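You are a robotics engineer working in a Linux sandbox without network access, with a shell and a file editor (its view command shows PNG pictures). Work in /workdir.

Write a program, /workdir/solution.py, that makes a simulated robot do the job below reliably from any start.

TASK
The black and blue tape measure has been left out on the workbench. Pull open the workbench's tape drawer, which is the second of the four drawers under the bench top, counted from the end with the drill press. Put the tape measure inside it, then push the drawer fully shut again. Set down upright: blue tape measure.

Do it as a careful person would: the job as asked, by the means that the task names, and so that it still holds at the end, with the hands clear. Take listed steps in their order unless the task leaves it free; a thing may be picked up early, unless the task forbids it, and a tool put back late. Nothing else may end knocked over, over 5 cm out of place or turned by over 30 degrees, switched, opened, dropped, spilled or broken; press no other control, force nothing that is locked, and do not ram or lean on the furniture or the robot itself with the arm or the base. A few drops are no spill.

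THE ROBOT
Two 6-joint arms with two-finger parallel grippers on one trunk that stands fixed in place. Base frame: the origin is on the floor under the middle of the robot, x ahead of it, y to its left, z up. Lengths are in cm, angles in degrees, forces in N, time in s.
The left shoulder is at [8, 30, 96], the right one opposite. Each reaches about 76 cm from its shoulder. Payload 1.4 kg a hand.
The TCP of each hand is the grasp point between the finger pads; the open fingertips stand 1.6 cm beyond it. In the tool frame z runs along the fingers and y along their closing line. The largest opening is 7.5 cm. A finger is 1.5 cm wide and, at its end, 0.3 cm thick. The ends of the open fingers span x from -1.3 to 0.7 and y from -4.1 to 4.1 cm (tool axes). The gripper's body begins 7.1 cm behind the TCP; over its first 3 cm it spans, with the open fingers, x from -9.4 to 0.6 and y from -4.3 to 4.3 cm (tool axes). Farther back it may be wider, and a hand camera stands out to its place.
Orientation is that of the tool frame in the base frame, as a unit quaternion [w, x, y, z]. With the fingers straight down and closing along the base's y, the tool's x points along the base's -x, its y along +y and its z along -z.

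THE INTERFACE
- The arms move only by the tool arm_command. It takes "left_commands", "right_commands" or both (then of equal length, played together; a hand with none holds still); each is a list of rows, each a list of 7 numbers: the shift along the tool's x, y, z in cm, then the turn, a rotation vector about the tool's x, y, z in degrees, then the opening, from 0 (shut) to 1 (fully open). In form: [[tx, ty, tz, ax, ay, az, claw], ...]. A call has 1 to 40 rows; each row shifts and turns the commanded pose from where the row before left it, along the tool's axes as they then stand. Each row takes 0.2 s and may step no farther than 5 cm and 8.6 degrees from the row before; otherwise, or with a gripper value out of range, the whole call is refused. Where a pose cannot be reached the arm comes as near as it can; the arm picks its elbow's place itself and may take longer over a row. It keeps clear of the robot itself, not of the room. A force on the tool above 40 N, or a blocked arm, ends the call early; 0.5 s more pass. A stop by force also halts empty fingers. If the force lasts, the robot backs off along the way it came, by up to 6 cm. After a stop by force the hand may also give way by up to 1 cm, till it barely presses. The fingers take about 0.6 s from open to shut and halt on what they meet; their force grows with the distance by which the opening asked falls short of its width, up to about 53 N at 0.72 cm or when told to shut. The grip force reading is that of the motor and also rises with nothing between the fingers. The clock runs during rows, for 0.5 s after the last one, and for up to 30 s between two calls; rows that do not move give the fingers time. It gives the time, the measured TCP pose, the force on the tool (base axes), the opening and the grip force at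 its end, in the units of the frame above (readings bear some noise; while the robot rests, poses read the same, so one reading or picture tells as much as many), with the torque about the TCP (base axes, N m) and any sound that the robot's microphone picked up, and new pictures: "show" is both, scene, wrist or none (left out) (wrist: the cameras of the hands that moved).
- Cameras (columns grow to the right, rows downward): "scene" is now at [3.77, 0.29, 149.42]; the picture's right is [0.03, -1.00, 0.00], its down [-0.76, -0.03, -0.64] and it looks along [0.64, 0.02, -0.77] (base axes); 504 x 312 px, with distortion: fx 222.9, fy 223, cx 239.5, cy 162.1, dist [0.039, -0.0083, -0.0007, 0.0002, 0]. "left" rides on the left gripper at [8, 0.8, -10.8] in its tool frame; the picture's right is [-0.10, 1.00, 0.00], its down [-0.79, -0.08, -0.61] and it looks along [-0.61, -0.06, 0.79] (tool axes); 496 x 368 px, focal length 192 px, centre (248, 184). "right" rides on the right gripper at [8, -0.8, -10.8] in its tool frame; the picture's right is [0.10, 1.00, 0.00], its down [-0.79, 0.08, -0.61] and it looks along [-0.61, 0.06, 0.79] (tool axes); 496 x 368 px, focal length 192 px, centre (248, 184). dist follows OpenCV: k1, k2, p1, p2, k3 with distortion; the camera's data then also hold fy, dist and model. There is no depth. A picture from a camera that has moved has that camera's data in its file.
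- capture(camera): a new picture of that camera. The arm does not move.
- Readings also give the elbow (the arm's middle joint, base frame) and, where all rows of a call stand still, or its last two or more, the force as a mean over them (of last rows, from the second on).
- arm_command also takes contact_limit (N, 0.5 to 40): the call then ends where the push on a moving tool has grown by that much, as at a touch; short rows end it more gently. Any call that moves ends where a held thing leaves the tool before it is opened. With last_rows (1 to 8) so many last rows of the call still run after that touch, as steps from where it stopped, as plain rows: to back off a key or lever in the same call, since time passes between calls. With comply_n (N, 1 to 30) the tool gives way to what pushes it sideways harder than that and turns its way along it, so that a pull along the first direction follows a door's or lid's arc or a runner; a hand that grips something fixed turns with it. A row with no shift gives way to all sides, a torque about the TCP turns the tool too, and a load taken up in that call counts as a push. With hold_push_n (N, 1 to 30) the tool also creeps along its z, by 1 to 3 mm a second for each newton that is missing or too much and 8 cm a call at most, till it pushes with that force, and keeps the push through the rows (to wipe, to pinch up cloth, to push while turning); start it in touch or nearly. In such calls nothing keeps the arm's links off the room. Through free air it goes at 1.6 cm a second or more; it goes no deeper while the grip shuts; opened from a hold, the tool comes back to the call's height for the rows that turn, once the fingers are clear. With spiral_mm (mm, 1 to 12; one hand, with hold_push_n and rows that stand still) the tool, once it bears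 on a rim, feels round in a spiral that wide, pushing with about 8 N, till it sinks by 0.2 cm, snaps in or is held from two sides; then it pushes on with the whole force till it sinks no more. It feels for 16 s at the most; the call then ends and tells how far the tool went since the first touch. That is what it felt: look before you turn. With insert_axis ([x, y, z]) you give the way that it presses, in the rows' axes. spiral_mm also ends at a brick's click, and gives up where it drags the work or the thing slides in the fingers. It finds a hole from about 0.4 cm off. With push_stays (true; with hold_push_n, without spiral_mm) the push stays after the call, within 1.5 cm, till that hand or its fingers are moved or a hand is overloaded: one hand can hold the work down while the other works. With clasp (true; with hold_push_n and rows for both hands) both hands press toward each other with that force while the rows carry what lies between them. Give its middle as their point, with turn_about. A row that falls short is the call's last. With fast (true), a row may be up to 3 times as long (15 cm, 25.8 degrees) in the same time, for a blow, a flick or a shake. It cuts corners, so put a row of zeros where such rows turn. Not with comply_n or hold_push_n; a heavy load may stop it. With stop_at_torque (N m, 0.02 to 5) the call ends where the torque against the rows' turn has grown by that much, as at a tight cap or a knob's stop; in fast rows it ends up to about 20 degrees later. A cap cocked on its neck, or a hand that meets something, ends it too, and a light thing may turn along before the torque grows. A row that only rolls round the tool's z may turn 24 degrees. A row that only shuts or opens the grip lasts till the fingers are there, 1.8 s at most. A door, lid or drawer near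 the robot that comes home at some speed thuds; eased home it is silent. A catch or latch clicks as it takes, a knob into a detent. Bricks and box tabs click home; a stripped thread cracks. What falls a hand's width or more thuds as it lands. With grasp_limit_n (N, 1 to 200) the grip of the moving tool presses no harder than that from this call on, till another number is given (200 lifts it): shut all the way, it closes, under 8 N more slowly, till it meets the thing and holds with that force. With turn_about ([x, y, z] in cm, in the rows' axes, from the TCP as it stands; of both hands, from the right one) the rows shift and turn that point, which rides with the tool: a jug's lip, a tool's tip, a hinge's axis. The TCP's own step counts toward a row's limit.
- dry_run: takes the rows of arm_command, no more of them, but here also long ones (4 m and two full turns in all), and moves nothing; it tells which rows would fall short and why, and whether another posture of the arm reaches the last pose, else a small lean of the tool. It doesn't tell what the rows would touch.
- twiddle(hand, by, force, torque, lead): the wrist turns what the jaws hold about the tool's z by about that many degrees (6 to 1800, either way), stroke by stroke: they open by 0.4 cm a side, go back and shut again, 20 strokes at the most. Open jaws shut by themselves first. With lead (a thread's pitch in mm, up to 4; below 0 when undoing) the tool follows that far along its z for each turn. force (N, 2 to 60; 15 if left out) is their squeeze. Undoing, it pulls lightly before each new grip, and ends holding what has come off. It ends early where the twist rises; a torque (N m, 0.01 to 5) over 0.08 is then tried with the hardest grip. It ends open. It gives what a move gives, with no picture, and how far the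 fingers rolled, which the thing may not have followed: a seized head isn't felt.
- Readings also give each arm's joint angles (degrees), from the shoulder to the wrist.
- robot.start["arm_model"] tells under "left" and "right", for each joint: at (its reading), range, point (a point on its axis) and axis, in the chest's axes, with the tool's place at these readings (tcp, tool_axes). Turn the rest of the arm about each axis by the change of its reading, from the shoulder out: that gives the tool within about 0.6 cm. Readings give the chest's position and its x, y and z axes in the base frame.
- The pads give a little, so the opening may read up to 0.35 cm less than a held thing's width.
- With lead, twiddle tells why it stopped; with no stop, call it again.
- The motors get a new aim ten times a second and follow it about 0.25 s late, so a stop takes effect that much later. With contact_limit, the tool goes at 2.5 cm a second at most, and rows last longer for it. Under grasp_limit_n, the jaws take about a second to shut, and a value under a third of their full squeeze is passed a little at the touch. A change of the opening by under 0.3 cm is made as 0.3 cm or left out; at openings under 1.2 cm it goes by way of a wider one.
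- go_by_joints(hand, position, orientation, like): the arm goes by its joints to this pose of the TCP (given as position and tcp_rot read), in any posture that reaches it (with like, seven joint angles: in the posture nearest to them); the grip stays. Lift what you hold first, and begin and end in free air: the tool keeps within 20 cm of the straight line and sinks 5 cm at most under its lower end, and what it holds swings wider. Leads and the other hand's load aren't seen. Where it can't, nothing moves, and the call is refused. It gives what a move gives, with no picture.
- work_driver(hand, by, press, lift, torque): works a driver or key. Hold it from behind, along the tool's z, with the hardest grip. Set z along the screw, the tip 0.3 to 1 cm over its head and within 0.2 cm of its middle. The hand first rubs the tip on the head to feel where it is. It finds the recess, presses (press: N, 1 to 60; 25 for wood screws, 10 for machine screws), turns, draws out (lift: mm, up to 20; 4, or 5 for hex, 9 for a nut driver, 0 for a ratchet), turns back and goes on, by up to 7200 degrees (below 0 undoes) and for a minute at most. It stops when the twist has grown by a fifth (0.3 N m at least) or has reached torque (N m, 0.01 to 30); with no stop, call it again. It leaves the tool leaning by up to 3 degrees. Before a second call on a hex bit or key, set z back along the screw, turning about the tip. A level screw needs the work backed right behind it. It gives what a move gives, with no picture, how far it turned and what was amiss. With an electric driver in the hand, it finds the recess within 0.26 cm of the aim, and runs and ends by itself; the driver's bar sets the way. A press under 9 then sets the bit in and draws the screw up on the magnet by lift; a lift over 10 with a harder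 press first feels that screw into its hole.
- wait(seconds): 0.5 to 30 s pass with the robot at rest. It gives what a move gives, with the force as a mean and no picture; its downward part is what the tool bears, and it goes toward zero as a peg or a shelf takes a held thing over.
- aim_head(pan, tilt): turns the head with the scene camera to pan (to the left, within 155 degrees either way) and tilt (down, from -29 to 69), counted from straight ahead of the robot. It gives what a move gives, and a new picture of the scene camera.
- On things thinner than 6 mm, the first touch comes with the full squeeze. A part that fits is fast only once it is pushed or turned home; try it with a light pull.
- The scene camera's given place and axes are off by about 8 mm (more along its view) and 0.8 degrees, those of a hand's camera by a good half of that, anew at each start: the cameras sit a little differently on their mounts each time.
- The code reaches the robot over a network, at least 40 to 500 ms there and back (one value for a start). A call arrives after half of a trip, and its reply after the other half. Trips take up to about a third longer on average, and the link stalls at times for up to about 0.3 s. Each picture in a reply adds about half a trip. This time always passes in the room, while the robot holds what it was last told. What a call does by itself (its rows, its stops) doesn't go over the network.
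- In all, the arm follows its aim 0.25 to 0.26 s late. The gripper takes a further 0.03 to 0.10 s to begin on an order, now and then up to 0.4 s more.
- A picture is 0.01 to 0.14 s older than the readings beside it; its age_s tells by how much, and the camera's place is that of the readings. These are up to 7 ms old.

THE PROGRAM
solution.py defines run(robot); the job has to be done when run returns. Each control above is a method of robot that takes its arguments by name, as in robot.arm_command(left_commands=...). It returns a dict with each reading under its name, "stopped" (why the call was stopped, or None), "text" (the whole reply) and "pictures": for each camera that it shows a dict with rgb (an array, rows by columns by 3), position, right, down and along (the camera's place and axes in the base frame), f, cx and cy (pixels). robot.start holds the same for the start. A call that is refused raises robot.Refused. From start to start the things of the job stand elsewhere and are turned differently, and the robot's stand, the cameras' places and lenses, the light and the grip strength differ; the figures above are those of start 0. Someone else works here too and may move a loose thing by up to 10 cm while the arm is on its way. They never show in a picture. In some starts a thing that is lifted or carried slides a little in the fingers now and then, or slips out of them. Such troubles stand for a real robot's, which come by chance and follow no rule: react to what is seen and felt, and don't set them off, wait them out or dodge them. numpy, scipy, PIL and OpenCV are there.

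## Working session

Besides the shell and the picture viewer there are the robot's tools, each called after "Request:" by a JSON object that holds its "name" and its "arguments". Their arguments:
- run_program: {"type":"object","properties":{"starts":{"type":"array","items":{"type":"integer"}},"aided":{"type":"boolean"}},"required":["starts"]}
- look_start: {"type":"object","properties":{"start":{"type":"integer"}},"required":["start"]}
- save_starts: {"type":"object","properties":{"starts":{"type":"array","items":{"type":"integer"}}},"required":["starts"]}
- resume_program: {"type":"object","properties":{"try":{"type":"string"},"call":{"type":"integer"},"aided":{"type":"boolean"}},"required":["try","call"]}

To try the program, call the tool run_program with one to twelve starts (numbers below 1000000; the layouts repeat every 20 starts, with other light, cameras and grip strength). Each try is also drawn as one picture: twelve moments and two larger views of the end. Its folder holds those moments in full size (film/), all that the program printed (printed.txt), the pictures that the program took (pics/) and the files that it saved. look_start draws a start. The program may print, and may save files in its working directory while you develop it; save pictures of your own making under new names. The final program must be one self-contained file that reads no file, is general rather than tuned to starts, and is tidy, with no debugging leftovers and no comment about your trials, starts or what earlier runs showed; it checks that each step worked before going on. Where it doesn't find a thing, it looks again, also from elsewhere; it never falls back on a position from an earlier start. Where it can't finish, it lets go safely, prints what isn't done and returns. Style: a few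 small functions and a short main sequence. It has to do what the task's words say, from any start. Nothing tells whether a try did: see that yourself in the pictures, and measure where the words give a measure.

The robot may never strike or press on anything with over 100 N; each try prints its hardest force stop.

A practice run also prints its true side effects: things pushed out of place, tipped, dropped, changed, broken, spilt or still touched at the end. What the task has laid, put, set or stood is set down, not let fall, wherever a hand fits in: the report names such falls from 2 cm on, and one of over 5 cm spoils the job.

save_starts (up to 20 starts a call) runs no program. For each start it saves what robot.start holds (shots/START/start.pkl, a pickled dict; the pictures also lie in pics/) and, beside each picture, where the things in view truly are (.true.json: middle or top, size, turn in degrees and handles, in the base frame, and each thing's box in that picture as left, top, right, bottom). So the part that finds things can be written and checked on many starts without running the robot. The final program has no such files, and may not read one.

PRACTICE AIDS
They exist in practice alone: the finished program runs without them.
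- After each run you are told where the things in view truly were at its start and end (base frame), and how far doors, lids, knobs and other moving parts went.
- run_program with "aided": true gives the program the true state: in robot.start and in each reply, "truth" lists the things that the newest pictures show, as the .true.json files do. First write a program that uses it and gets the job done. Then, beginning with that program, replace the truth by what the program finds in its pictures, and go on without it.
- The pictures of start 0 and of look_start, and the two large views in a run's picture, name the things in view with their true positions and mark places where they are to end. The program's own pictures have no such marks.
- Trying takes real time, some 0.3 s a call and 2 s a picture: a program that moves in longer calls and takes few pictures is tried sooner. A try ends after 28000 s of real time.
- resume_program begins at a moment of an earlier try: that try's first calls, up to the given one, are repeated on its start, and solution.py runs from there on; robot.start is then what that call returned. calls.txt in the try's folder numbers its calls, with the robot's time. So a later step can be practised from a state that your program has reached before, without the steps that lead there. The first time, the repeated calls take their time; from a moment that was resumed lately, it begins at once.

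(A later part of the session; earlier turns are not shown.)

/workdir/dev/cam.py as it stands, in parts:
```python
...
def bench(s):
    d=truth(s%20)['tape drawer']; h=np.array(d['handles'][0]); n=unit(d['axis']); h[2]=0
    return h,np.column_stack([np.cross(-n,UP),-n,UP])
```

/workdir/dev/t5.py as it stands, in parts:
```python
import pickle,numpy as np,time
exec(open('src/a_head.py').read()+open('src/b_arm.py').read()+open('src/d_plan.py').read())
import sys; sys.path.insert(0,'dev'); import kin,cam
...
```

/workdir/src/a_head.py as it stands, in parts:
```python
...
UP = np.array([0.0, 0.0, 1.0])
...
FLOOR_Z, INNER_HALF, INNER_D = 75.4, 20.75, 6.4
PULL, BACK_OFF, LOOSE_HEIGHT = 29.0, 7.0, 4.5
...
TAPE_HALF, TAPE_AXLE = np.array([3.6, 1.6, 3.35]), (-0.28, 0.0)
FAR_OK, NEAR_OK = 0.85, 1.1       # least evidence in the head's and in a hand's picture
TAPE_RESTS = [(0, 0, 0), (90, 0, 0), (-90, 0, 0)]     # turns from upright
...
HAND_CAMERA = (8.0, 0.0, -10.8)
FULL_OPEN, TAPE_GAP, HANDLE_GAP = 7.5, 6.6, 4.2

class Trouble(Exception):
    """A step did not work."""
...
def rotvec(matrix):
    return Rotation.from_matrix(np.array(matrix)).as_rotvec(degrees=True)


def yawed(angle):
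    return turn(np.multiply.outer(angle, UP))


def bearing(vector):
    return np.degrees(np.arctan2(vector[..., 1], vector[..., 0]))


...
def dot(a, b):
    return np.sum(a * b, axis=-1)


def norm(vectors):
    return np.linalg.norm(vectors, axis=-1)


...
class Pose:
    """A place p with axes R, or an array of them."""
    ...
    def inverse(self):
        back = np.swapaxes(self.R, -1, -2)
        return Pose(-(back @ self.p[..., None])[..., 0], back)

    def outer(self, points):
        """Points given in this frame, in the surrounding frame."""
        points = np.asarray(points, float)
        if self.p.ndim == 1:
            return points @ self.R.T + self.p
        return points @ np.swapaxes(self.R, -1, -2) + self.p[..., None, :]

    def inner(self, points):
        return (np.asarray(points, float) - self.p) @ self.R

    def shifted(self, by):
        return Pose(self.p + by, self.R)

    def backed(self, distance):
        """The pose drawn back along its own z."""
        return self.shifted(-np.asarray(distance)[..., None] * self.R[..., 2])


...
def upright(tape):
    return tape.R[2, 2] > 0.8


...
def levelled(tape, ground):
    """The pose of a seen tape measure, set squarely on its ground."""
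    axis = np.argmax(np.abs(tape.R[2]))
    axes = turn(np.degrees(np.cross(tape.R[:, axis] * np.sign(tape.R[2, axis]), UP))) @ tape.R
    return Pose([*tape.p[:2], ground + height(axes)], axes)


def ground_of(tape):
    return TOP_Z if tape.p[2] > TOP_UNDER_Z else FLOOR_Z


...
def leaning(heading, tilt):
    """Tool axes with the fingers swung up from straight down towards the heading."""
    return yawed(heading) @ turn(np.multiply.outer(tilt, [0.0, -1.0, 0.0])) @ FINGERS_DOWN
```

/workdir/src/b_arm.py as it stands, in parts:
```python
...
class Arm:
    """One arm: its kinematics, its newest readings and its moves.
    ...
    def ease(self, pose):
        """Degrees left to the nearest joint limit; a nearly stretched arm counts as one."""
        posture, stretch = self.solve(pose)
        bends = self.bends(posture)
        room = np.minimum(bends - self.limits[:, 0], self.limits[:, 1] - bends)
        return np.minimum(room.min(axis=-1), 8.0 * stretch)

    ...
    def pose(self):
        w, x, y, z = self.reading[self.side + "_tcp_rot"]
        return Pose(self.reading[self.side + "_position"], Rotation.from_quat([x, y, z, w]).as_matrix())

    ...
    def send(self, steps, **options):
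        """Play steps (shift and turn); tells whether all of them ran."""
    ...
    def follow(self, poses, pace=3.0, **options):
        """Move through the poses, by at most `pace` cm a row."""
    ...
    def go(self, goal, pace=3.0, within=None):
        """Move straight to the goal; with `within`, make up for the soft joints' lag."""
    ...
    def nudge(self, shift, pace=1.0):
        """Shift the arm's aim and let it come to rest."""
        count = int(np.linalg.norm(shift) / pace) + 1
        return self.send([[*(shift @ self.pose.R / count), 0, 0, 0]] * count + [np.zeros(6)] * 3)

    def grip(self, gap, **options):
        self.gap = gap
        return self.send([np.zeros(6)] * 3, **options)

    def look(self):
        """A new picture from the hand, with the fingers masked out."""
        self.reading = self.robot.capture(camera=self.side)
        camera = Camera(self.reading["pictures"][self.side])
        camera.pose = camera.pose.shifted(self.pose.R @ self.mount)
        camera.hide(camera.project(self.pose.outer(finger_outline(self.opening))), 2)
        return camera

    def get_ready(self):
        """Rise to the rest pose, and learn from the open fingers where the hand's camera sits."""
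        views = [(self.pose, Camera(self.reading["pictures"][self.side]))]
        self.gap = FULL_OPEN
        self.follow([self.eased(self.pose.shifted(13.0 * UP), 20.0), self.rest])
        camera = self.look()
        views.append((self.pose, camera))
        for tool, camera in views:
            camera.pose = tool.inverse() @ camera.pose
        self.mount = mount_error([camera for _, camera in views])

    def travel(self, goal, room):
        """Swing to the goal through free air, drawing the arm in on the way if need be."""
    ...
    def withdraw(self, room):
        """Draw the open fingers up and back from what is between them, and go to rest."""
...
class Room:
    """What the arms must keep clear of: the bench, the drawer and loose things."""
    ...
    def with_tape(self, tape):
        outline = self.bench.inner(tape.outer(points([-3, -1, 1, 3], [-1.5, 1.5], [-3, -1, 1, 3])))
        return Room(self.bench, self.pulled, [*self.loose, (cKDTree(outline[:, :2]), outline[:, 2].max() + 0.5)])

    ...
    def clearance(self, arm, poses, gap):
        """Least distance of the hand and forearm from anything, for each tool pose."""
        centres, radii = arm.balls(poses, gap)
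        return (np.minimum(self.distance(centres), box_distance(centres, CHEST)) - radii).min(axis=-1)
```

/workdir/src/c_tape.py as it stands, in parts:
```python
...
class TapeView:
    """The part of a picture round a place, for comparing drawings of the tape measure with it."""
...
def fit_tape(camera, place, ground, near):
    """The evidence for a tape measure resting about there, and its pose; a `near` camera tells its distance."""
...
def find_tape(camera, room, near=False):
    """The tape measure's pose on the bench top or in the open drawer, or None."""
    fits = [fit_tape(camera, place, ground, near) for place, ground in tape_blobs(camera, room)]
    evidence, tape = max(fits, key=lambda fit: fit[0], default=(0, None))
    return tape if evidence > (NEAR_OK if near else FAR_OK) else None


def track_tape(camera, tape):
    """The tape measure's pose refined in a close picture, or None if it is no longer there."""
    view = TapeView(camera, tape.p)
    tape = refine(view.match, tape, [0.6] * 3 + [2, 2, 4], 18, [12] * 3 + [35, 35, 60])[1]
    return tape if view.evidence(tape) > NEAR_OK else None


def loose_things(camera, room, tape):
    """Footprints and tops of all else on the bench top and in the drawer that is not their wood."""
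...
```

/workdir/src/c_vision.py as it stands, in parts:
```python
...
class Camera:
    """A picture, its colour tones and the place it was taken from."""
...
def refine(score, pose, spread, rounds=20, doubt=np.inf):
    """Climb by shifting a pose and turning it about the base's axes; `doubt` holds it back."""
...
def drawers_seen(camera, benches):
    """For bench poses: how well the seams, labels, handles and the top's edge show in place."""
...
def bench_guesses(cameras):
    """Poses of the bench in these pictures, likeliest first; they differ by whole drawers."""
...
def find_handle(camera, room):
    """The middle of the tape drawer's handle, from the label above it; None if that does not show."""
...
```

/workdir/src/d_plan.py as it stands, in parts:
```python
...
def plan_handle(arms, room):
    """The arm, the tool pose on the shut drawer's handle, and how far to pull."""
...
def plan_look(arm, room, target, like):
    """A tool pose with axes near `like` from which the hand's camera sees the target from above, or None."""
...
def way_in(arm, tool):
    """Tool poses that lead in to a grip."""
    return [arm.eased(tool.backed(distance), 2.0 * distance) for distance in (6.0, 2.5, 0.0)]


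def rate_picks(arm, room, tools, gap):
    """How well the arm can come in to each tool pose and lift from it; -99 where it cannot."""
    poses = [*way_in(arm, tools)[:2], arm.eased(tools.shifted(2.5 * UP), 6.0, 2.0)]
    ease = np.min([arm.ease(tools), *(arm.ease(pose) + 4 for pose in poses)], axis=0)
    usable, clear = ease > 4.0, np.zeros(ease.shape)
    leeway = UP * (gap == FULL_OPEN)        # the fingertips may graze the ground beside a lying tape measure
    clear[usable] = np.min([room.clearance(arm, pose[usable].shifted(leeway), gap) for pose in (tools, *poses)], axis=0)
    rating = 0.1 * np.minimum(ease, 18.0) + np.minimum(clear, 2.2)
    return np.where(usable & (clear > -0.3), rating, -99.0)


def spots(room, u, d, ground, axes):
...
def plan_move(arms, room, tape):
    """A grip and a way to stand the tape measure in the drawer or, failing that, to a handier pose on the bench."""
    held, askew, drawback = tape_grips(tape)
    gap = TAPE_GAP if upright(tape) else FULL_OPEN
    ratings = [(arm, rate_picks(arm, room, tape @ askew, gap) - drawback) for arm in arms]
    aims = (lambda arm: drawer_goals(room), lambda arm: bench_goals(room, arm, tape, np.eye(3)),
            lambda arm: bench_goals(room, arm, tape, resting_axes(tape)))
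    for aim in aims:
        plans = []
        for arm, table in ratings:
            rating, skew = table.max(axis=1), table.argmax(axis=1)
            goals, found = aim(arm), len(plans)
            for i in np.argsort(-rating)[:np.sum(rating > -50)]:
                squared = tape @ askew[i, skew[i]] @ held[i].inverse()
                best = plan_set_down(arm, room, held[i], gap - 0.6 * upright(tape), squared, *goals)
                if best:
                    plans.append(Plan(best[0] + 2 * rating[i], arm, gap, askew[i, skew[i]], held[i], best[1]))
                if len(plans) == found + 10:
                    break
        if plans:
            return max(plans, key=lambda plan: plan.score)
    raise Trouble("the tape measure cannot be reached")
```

```bash
cd /workdir && python - <<'EOF'
s=open('src/a_head.py').read()
s=s.replace("7.5, 6.6, 4.2","7.5, 6.0, 4.2")
s=s.replace("FAR_OK, NEAR_OK","TAPE_FLIP = (-0.56, 0.0, 0.0)     # where half a turn about its axle's vertical takes its middle\nFAR_OK, NEAR_OK") if 0 else s
open('src/a_head.py','w').write(s)
s=open('src/d_plan.py').read()
s=s.replace("gap - 0.6 * upright(tape)","gap")
s=s.replace('''    usable, clear = ease > 4.0, np.zeros(ease.shape)
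    leeway = UP * (gap == FULL_OPEN)        # the fingertips may graze the ground beside a lying tape measure
    clear[usable] = np.min([room.clearance(arm, pose[usable].shifted(leeway), gap) for pose in (tools, *poses)], axis=0)
    rating = 0.1 * np.minimum(ease, 18.0) + np.minimum(clear, 2.2)
    return np.where(usable & (clear > -0.3), rating, -99.0)
''','''    usable, clear = ease > 4.0, np.zeros(ease.shape)
    leeway = UP * (gap == FULL_OPEN)        # the fingertips may graze the ground beside a lying tape measure
    for things, least in ((Room(room.bench, room.pulled), 0.5), (room, -1.2)):
        clear[usable] = np.min([things.clearance(arm, pose[usable].shifted(leeway), gap) for pose in (tools, *poses)], axis=0)
        usable &= clear > least
    return np.where(usable, 0.1 * np.minimum(ease, 18.0) + np.minimum(clear, 2.2), -99.0)
''')
open('src/d_plan.py','w').write(s)
EOF
cat > src/e_job.py <<'EOF'

# ---------------------------------------------------------------- the drawer

def head_view(robot, pan, tilt):
    return Camera(robot.aim_head(pan=float(pan), tilt=float(tilt))["pictures"]["scene"])


def bench_view(robot, room, aside=0.0):
    """A picture of the tape drawer and the bench top over it."""
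    camera = head_view(robot, bearing(room.bench.p) + aside, 52.0)
    camera.pose = camera.pose.shifted(room.head_error)
    return camera


def see_handle(arm, room, hold, distances):
    """Look for the handle from these distances in turn, till its label shows; gives the hold on it."""
    for distance in distances:
        look = hold.backed(distance) @ Pose([2.5, 0, 0], np.eye(3))
        if norm(look.p - arm.pose.p) > 12.0:
            arm.travel(look, room)
        arm.go(look, pace=2.0, within=1.0)
        handle = find_handle(arm.look(), room)
        if handle is not None:
            return Pose(handle, hold.R)
    raise Trouble("the tape drawer's label does not show")


def find_drawer(robot, arms):
    """The room, the arm that works the tape drawer, its hold on the handle and how far it can pull."""
    for pans, tilt in (((-50, 0, 50), 48), ((-80, -25, 25, 80), 40)):
        for guess in bench_guesses([head_view(robot, pan, tilt) for pan in pans])[:3]:
            camera = bench_view(robot, Room(guess))
            room = Room(refine(lambda benches: drawers_seen(camera, benches), guess, [1.2, 1.2, 0, 0, 0, 1], 16)[1])
            try:
                arm, hold, pull = plan_handle(arms, room)
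                arm.gap = HANDLE_GAP
                hold = see_handle(arm, room, hold, (12.0, 9.0, 15.0))
            except Trouble as trouble:
                print(f"{trouble}; looking further")
                park(arms, room)
                continue
            room.head_error = (hold.p - room.bench.p) * [1, 1, 0]
            room.bench = room.bench.shifted(room.head_error)
            return room, arm, hold, pull
    raise Trouble("the tape drawer was not found")


def take_handle(arm, room, hold):
    """Close the hand on the handle, which is expected at `hold`; gives where it was seen."""
    arm.gap = HANDLE_GAP
    for deeper in (0.2, 0.8, 0.0):
        hold = see_handle(arm, room, hold, (BACK_OFF, 5.0, 6.0) if norm(hold.p - arm.pose.p) > 15 else (5.0, 6.0, BACK_OFF))
        arm.go(hold.backed(3.0), pace=1.5, within=0.4)
        arm.go(hold.backed(-deeper), pace=1.0, within=0.4)
        arm.grip(0.0)
        if 0.6 < arm.opening < 1.6:
            return hold
        leave_handle(arm)
    raise Trouble("the hand missed the handle")


def leave_handle(arm):
    arm.grip(HANDLE_GAP)
    arm.go(arm.pose.backed(BACK_OFF), pace=2.0)


def slide(arm, direction, distance, home=False):
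    """Move the held drawer by that far, or gently on until it is home; gives how far it went."""
    start, along = arm.pose.p, direction @ arm.pose.R
    sent = moved = drag = stalls = 0.0
    while home or moved < distance - 0.8:
        near = home and distance - moved < 2.0
        step = 0.5 if near else min(distance - moved - 1.2 * home, 7.0)
        rows = int(step / (1.2 if step > 3 else 0.4)) + 1
        if not arm.send([[*(along * step / rows), 0, 0, 0]] * rows + [np.zeros(6)] * 3):
            return max(moved, dot(arm.pose.p - start, direction))
        sent, gain = sent + step, dot(arm.pose.p - start, direction) - moved
        moved, push = moved + gain, -dot(arm.force, direction)
        drag, stalls = (drag, stalls + (gain < 0.2) * (1 + 2 * (push > drag + 4.0))) if near else (push, 0)
        if arm.opening < 0.5 or sent - moved > 9.0 or stalls >= 3 or moved > distance + 2.5:
            break
    arm.send([[*(along * -0.2 * (sent - moved)), 0, 0, 0]] * 3)
    return dot(arm.pose.p - start, direction)


def work_drawer(arm, room, hold, goal):
    """Slide the drawer out to `goal`, or home if that is 0, and see that it got there.

    `hold` is the hand's pose on the handle of the shut drawer.
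    """
    out = -room.bench.R[:, 1]
    for _ in range(3):
        seen = take_handle(arm, room, hold.shifted(room.pulled * out))
        if not room.pulled:
            hold = seen
        sense = np.sign(goal - room.pulled)
        room.pulled += sense * slide(arm, sense * out, abs(goal - room.pulled), home=not goal)
        leave_handle(arm)
        seen = see_handle(arm, room, hold.shifted(room.pulled * out), (5.0, 6.0, BACK_OFF))
        room.pulled = dot(seen.p - hold.p, out)
        if room.pulled > goal - 4.0 if goal else room.pulled < 0.8:
            arm.travel(arm.rest, room)
            return hold
    raise Trouble(f"the drawer stands {room.pulled:.0f} cm out and does not move on")


# ---------------------------------------------------------------- the tape measure

def park(arms, room):
    for arm in arms:
        arm.withdraw(room)


def search_with_hands(arms, room):
    """Look down on drawer and bench top from several places; the tape measure's pose, or None."""
    for place in room.bench.outer([(10, -8, 90), (10, 12, 97), (-10, -8, 90), (-15, 15, 97), (30, 15, 97)]):
        for arm in sorted(arms, key=lambda arm: norm(arm.base - place)):
            look = plan_look(arm, room, place, leaning(bearing(place - arm.base), 25.0))
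            if look:
                arm.gap = FULL_OPEN
                arm.travel(look, room)
                tape = find_tape(arm.look(), room, near=True)
                arm.travel(arm.rest, room)
                if tape:
                    return levelled(tape, ground_of(tape))
                break
    return None


def survey(robot, arms, room):
    """Find the tape measure, and map the other loose things."""
    for aside in (0.0, -12.0, 12.0):
        camera = bench_view(robot, room, aside)
        tape = find_tape(camera, room)
        if tape:
            break
    tape = tape or search_with_hands(arms, room)
    if not tape:
        raise Trouble("the tape measure is nowhere to be seen")
    room.loose = loose_things(camera, room, tape)
    return tape


def stowed(tape):
    return upright(tape) and ground_of(tape) == FLOOR_Z


def come_near(arms, room, tape):
    """Plan the move and look closely, anew till the two agree; gives the plan, the planned and the seen pose."""
    for _ in range(4):
        plan = plan_move(arms, room, tape)
        arm, around = plan.arm, room.with_tape(tape)
        look = plan_look(arm, around, tape.p, (tape @ plan.pick).R)
        if not look:
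            raise Trouble("the hand cannot get a view of the tape measure")
        park([other for other in arms if other is not arm], around)
        arm.gap = plan.gap
        arm.travel(look, around)
        evidence, seen = fit_tape(arm.look(), tape.p, ground_of(tape), near=True)
        if evidence < NEAR_OK:
            raise Trouble("the tape measure is no longer where it was seen")
        if dot(seen.R[:, 0], tape.R[:, 0]) < 0:
            flip = Pose([2 * TAPE_AXLE[0], 0, 0], yawed(180.0))
            tape, plan = tape @ flip, plan._replace(pick=flip @ plan.pick, grip=flip @ plan.grip)
        same_place = norm((seen.p - tape.p)[:2]) < 3.2
        if stowed(seen) or same_place and norm(rotvec(tape.R.T @ seen.R)) < 18.0:
            return plan, tape, seen
        tape = levelled(Pose(tape.p if same_place else seen.p, seen.R), ground_of(tape))
    raise Trouble("the pictures do not agree on the tape measure's pose")


def take_tape(plan, tape):
    """Bring the fingers round the tape measure, looking again on the way, and shut them; gives its pose."""
    arm = plan.arm
    for stage in range(3):
        if not arm.go(way_in(arm, tape @ plan.pick)[stage], pace=2.0 - 0.6 * stage, within=0.3):
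            raise Trouble("the hand met something on its way to the tape measure")
        if stage < 2:
            before, tape = tape, track_tape(arm.look(), tape)
            if not tape or norm(tape.p - before.p) > 2.5:
                raise Trouble("the tape measure is no longer where it was seen")
    arm.grip(0.0)
    if not (2.8 < arm.opening < 3.7 if upright(tape) else 6.0 < arm.opening < 7.3):
        arm.grip(plan.gap)
        raise Trouble("the hand missed the tape measure")
    return tape


def carry(plan, error):
    """Carry the tape measure to just above its goal; `error` is how far off the plan the hand found it."""
    arm = plan.arm
    fading = np.clip(np.linspace(1.5, -0.5, len(plan.way.p)), 0, 1)
    way = plan.way.shifted(np.outer(fading, error * [1, 1, 0]) + (error[2] + 0.5) * UP)
    for poses, pace in ((way[:2], 1.0), (way[2:-2], 2.0), (way[-1:].shifted(3.2 * UP), 1.5)):
        arrived = arm.follow(poses, pace)
        if arm.opening < 2.0:
            raise Trouble("the tape measure slipped out of the fingers")
        if not arrived and not arm.go(poses[-1], pace=1.0):
            raise Trouble("the hand met something while it carried the tape measure")


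def set_down(arm, gap):
    """Lower what the hand holds in small steps till it stands, ease off and open the fingers."""
    lag = stalls = 0.0
    while arm.gap == 0 and arm.opening > 2.0 and stalls < 2 and arm.pose.p[2] > FLOOR_Z:
        before = arm.pose.p[2]
        arm.nudge(-0.8 * UP, pace=0.4)
        sunk = before - arm.pose.p[2]
        lag, stalls = (lag + 0.8 - sunk, stalls + 1) if sunk < 0.25 else (0.8 - sunk, 0)
    if stalls:
        arm.nudge(0.6 * lag * UP)
    if arm.gap != gap:
        arm.grip(gap)


def move_tape(arms, room, tape):
    """Pick the tape measure up and set it down as planned; tells whether it already stood in the drawer."""
    plan, tape, seen = come_near(arms, room, tape)
    if stowed(seen):
        return True
    seen = take_tape(plan, seen)
    try:
        carry(plan, seen.p - tape.p)
    finally:
        set_down(plan.arm, plan.gap)
    return False


def stow_tape(robot, arms, room):
    """Move the tape measure till it is seen standing in the drawer."""
    for _ in range(10):
        tape = survey(robot, arms, room)
        try:
            if stowed(tape) or move_tape(arms, room, tape):
                return
        except Trouble as trouble:
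            print(f"{trouble}; looking again")
        finally:
            park(arms, room)
    raise Trouble("the tape measure could not be stood in the drawer")


# ---------------------------------------------------------------- the job

def run(robot):
    arms = [Arm(robot, side) for side in ("left", "right")]
    undone = ["open the tape drawer", "stand the tape measure in it", "shut the drawer"]
    try:
        for arm in arms:
            arm.get_ready()
        room, arm, hold, pull = find_drawer(robot, arms)
        hold = work_drawer(arm, room, hold, pull)
        undone.pop(0)
        stow_tape(robot, arms, room)
        undone.pop(0)
        work_drawer(arm, room, hold, 0.0)
        print("Done: the tape measure stands in the shut drawer.")
    except (Trouble, robot.Refused) as trouble:
        print(f"Stopped, because {trouble}. Not done: {', '.join(undone)}.")
EOF
cat > dev/trace.py <<'EOF'

# ---- development tracing
import pickle, time
LOG=[]; _T={}
def _v(x): return np.array2string(np.asarray(x),precision=1,suppress_small=True,separator=',').replace(' ','')
def _wrap(name,fmt):
    f=globals()[name]
    def g(*a,**k):
        r=f(*a,**k); m=fmt(r,*a,**k)
        if m: print(m)
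        return r
    globals()[name]=g
def _d(T):
    if T is None: return 'None'
    k=np.argmax(np.abs(T.R[2])); return '%s %s%s y%.0f'%(_v(T.p),'+' if T.R[2,k]>0 else '-','xyz'[k],bearing(T.R[:,0]))
_look=Arm.look
def _l(self):
    c=_look(self); r=self.reading; LOG.append(dict(tag='hand',cam=self.side,pic=r['pictures'][self.side],truth=r.get('truth'),tool=(self.pose.p.copy(),self.pose.R.copy()),gap=self.opening,mount=self.mount)); return c
Arm.look=_l
def head_view(robot,pan,tilt):
    r=robot.aim_head(pan=float(pan),tilt=float(tilt)); LOG.append(dict(tag='head',cam='scene',pic=r['pictures']['scene'],truth=r.get('truth'))); return Camera(r['pictures']['scene'])
_ev=TapeView.evidence
def _e(self,t): _T['e']=_ev(self,t); return _T['e']
TapeView.evidence=_e
def _note(T): LOG[-1]['est']=None if T is None else (T.p.copy(),T.R.copy())
_wrap('find_handle',lambda r,c,room:'H '+('None' if r is None else _v(room.bench.inner(r))))
_wrap('survey',lambda r,robot,arms,room:(_T.update(room=room),_note(r),LOG[-1].update(room=(room.bench.p,room.bench.R,room.pulled,room.head_error,[(t.data,z) for t,z in room.loose])),'S '+_d(r)+' b'+_v(room.bench.inner(r.p)))[-1])
_wrap('fit_tape',lambda r,c,place,ground,near:(_note(r[1]),'F %.2f '%r[0]+_d(r[1]))[-1] if near else None)
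_wrap('track_tape',lambda r,c,t:(_note(r),'T %.2f '%_T['e']+('None' if r is None else _v(r.p-t.p)))[-1])
_wrap('plan_move',lambda p,arms,room,t:'P %s %.1f tilt%.0f goal %s b%s'%(p.arm.side,p.score,np.degrees(np.arccos(-(t@p.pick).R[2,2])),_d(p.way[-1]@p.grip.inverse()),_v(room.bench.inner((p.way[-1]@p.grip.inverse()).p))))
_wrap('slide',lambda r,arm,*a,**k:'slid %.1f op %.2f'%(r,arm.opening))
_wrap('take_tape',lambda r,plan,t:'grip %.2f'%plan.arm.opening)
_wrap('set_down',lambda r,arm,gap:'down '+_v(arm.pose.p))
_run=run
def run(robot):
    try: _run(robot)
    finally: pickle.dump(dict(log=LOG),open('log.pkl','wb'))
EOF
cat > build.sh <<'EOF'
cd /workdir; cat src/a_head.py src/b_arm.py src/c_vision.py src/c_tape.py src/d_plan.py src/e_job.py "$@" > solution.py; python -c "import ast;ast.parse(open('solution.py').read())"; wc -l solution.py
EOF
sh build.sh dev/trace.py
```

```text
1196 solution.py
```

Request:
{"name": "run_program", "arguments": {"starts": [0,4,13]}}

```text
start 0: the program crashed; ended at 4 s after 2 calls; force stops 0; side effects: none; picture: runs/013_start0/film.png
truly, at the start (base frame, cm): tape drawer middle [71.9, -23.5, 77.7], slid to 0.0 (shut 0.0, open 33.0); tape measure middle [51.4, -29.0, 93.3], turned -180.0 degrees; pine block middle [41.4, -37.1, 91.9], turned -135.0 degrees; pine block middle [46.3, -42.1, 91.9], turned -135.0 degrees; pine block middle [51.3, -47.0, 91.9], turned -135.0 degrees; rag drawer middle [38.3, -57.0, 77.7], slid to 0.0 (shut 0.0, open 33.0)
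truly, at the end (base frame, cm): tape drawer middle [71.9, -23.5, 77.7], slid to 0.0 (shut 0.0, open 33.0); tape measure middle [51.4, -29.0, 93.3], turned -180.0 degrees; pine block middle [41.4, -37.1, 91.9], turned -135.0 degrees; pine block middle [46.3, -42.1, 91.9], turned -135.0 degrees; pine block middle [51.3, -47.0, 91.9], turned -135.0 degrees; rag drawer middle [38.3, -57.0, 77.7], slid to 0.0 (shut 0.0, open 33.0)
truly, parts that move: tape drawer slides from 0 (shut) to 330 (open) mm: 0 at the start, 0 to 0 on the way, 0 at the end; rag drawer slides from 0 (shut) to 330 (open) mm: 0 at the start, 0 to 0 on the way, 0 at the end
Traceback (most recent call last):
  File "solution.py", line 1195, in run
    try: _run(robot)
         ~~~~^^^^^^^
  File "solution.py", line 1150, in run
    arm.get_ready()
    ~~~~~~~~~~~~~^^
  File "solution.py", line 319, in get_ready
    camera = self.look()
  File "solution.py", line 1177, in _l
    c=_look(self); r=self.reading; LOG.append(dict(tag='hand',cam=self.side,pic=r['pictures'][self.side],truth=r.get('truth'),tool=(self.pose.p.copy(),self.pose.R.copy()),gap=self.opening,mount=self.mount)); return c
  File "solution.py", line 310, in look
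    camera.pose = camera.pose.shifted(self.pose.R @ self.mount)
                                      ^^^^^^^^^
  File "solution.py", line 254, in pose
    w, x, y, z = self.reading[self.side + "_tcp_rot"]
                 ~~~~~~~~~~~~^^^^^^^^^^^^^^^^^^^^^^^^
KeyError: 'left_tcp_rot'

start 4: the program crashed; ended at 3 s after 2 calls; force stops 0; side effects: none; picture: runs/013_start4/film.png
truly, at the start (base frame, cm): tape drawer middle [77.4, 4.3, 77.7], slid to 0.0 (shut 0.0, open 33.0); tape measure middle [64.4, -7.9, 93.3], turned -138.0 degrees; pine block middle [65.5, -27.0, 91.9], turned -90.0 degrees; sanding block middle [63.1, 43.0, 91.5], turned -180.0 degrees; pine block middle [72.5, -27.0, 91.9], turned -90.0 degrees; pine block middle [79.5, -27.0, 91.9], turned -90.0 degrees; rag drawer middle [77.4, -43.2, 77.7], slid to 0.0 (shut 0.0, open 33.0); rechargeable battery middle [65.5, 62.0, 90.7], turned -180.0 degrees
truly, at the end (base frame, cm): tape drawer middle [77.4, 4.3, 77.7], slid to 0.0 (shut 0.0, open 33.0); tape measure middle [64.4, -7.9, 93.3], turned -138.0 degrees; pine block middle [65.5, -27.0, 91.9], turned -90.0 degrees; pine block middle [72.5, -27.0, 91.9], turned -90.0 degrees; pine block middle [79.5, -27.0, 91.9], turned -90.0 degrees; sanding block middle [63.1, 43.0, 91.5], turned -180.0 degrees; rag drawer middle [77.4, -43.2, 77.7], slid to 0.0 (shut 0.0, open 33.0)
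truly, parts that move: tape drawer slides from 0 (shut) to 330 (open) mm: 0 at the start, 0 to 0 on the way, 0 at the end; rag drawer slides from 0 (shut) to 330 (open) mm: 0 at the start, 0 to 0 on the way, 0 at the end
Traceback (most recent call last):
  File "solution.py", line 1195, in run
    try: _run(robot)
         ~~~~^^^^^^^
  File "solution.py", line 1150, in run
    arm.get_ready()
    ~~~~~~~~~~~~~^^
  File "solution.py", line 319, in get_ready
    camera = self.look()
  File "solution.py", line 1177, in _l
    c=_look(self); r=self.reading; LOG.append(dict(tag='hand',cam=self.side,pic=r['pictures'][self.side],truth=r.get('truth'),tool=(self.pose.p.copy(),self.pose.R.copy()),gap=self.opening,mount=self.mount)); return c
  File "solution.py", line 310, in look
    camera.pose = camera.pose.shifted(self.pose.R @ self.mount)
                                      ^^^^^^^^^
  File "solution.py", line 254, in pose
    w, x, y, z = self.reading[self.side + "_tcp_rot"]
                 ~~~~~~~~~~~~^^^^^^^^^^^^^^^^^^^^^^^^
KeyError: 'left_tcp_rot'

start 13: the program crashed; ended at 4 s after 2 calls; force stops 0; side effects: none; picture: runs/013_start13/film.png
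truly, at the start (base frame, cm): tape drawer middle [73.0, 29.5, 77.7], slid to 0.0 (shut 0.0, open 33.0); tape measure middle [69.0, 12.6, 93.3], turned 124.0 degrees; sanding block middle [41.7, 46.7, 91.5], turned -135.0 degrees; wrench drawer middle [39.4, 63.1, 77.7], slid to 0.0 (shut 0.0, open 33.0)
truly, at the end (base frame, cm): tape drawer middle [73.0, 29.5, 77.7], slid to 0.0 (shut 0.0, open 33.0); tape measure middle [69.0, 12.6, 93.3], turned 124.0 degrees; sanding block middle [41.7, 46.7, 91.5], turned -135.0 degrees; rechargeable battery middle [23.7, 61.9, 90.7], turned -135.0 degrees; rechargeable battery middle [19.4, 66.1, 90.7], turned -135.0 degrees; rechargeable battery middle [15.2, 70.4, 90.7], turned -135.0 degrees; charger switch middle [31.9, 74.7, 94.3], turned to -0.0 degrees (shut 0.0, open 50.0); rechargeable battery middle [11.0, 74.6, 90.7], turned -135.0 degrees; wrench drawer middle [39.4, 63.1, 77.7], slid to 0.0 (shut 0.0, open 33.0); battery charger middle [30.4, 79.9, 93.2], turned -45.0 degrees
truly, parts that move: tape drawer slides from 0 (shut) to 330 (open) mm: 0 at the start, 0 to 0 on the way, 0 at the end; wrench drawer slides from 0 (shut) to 330 (open) mm: 0 at the start, 0 to 0 on the way, 0 at the end; charger switch turns from 0 (shut) to 50 (open) degrees: -0 at the start, -0 to -0 on the way, -0 at the end
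Traceback (most recent call last):
  File "solution.py", line 1195, in run
    try: _run(robot)
         ~~~~^^^^^^^
  File "solution.py", line 1150, in run
    arm.get_ready()
    ~~~~~~~~~~~~~^^
  File "solution.py", line 319, in get_ready
    camera = self.look()
  File "solution.py", line 1177, in _l
    c=_look(self); r=self.reading; LOG.append(dict(tag='hand',cam=self.side,pic=r['pictures'][self.side],truth=r.get('truth'),tool=(self.pose.p.copy(),self.pose.R.copy()),gap=self.opening,mount=self.mount)); return c
  File "solution.py", line 310, in look
    camera.pose = camera.pose.shifted(self.pose.R @ self.mount)
                                      ^^^^^^^^^
  File "solution.py", line 254, in pose
    w, x, y, z = self.reading[self.side + "_tcp_rot"]
                 ~~~~~~~~~~~~^^^^^^^^^^^^^^^^^^^^^^^^
KeyError: 'left_tcp_rot'
```

```bash
cd /workdir && python - <<'EOF'
s=open('src/b_arm.py').read()
s=s.replace('''        self.reading = self.robot.capture(camera=self.side)
        camera = Camera(self.reading["pictures"][self.side])
''','''        camera = Camera(self.robot.capture(camera=self.side)["pictures"][self.side])
''')
s=s.replace('Camera(self.reading["pictures"][self.side]))]','Camera(self.robot.start["pictures"][self.side]))]')
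open('src/b_arm.py','w').write(s)
s=open('dev/trace.py').read()
s=s.replace("""_look=Arm.look
def _l(self):
    c=_look(self); r=self.reading;""","""_look=Arm.look
class _Rb:
    def __init__(s,r): s.r=r
    def __getattr__(s,k): return getattr(s.r,k)
    def capture(s,**k): _T['cap']=s.r.capture(**k); return _T['cap']
def _l(self):
    c=_look(self); r=_T['cap'];""").replace("try: _run(robot)","try: _run(_Rb(robot))")
open('dev/trace.py','w').write(s)
EOF
sh build.sh dev/trace.py
```

```text
1199 solution.py
```

Request:
{"name": "run_program", "arguments": {"starts": [0]}}

```text
start 0: the program ran to its end; ended at 165 s after 75 calls; force stops 0; side effects: none; picture: runs/014_start0/film.png
truly, at the start (base frame, cm): tape drawer middle [71.9, -23.5, 77.7], slid to 0.0 (shut 0.0, open 33.0); tape measure middle [51.4, -29.0, 93.3], turned -180.0 degrees; pine block middle [41.4, -37.1, 91.9], turned -135.0 degrees; pine block middle [46.3, -42.1, 91.9], turned -135.0 degrees; pine block middle [51.3, -47.0, 91.9], turned -135.0 degrees; rag drawer middle [38.3, -57.0, 77.7], slid to 0.0 (shut 0.0, open 33.0)
truly, at the end (base frame, cm): tape drawer middle [71.9, -23.5, 77.7], slid to 0.0 (shut 0.0, open 33.0); chuck guard middle [36.1, -61.5, 117.5], turned to 100.0 degrees (shut 0.0, open 100.0); pine block middle [41.4, -37.1, 91.9], turned -135.0 degrees; pine block middle [46.3, -42.1, 91.9], turned -135.0 degrees; pine block middle [51.3, -47.0, 91.9], turned -135.0 degrees; drill chuck middle [39.2, -73.2, 116.1], turned to 0.0 degrees (shut 0.0, open 360.0); drill quill middle [39.2, -73.2, 120.9], slid to -0.0 (shut 0.0, open 5.5); rag drawer middle [38.3, -57.0, 77.7], slid to 0.0 (shut 0.0, open 33.0)
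truly, parts that move: tape drawer slides from 0 (shut) to 330 (open) mm: 0 at the start, 0 to 284.1 on the way, 0 at the end; rag drawer slides from 0 (shut) to 330 (open) mm: 0 at the start, 0 to 0 on the way, 0 at the end; chuck guard turns from 0 (shut) to 100 (open) degrees: 100 at the start, 100 to 100 on the way, 100 at the end; drill chuck turns from 0 (shut) to 360 (open) degrees: 0 at the start, 0 to 0 on the way, 0 at the end; drill quill slides from 0 (shut) to 55 (open) mm: -0 at the start, -0 to -0 on the way, -0 at the end; drill switch turns from 0 (shut) to 50 (open) degrees: -0 at the start, -0 to -0 on the way, -0 at the end; drill speed dial turns from 0 (shut) to 120 (open) degrees: -0 at the start, -0 to -0 on the way, -0 at the end; ultrasonic bath timer knob turns from 0 (shut) to 270 (open) degrees: 0 at the start, 0 to 0 on the way, 0 at the end
H [-1.8,1.5,78.4]
H [-0.2,0.3,78.6]
slid 28.7 op 0.98
H [0.5,-28.1,78.3]
S [50.8,-28.3,93.3] +z y-179 b[18.6,11.4,93.3]
P right 16.8 tilt12 goal [42.6,-10.6,78.8] +z y-136 b[12.,-7.,78.8]
F 1.84 [52.,-28.7,93.1] +z y179
T 1.89 [-0.8,-0.1,0.6]
T 1.93 [-0.1,-0.1,0.1]
grip 3.19
down [43.2,-10.1,79.8]
S [42.9,-10.4,78.8] +z y-130 b[11.7,-6.9,78.8]
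H [0.5,-28.,78.3]
slid 28.6 op 0.98
H [0.,0.5,78.7]
Done: the tape measure stands in the shut drawer.
```

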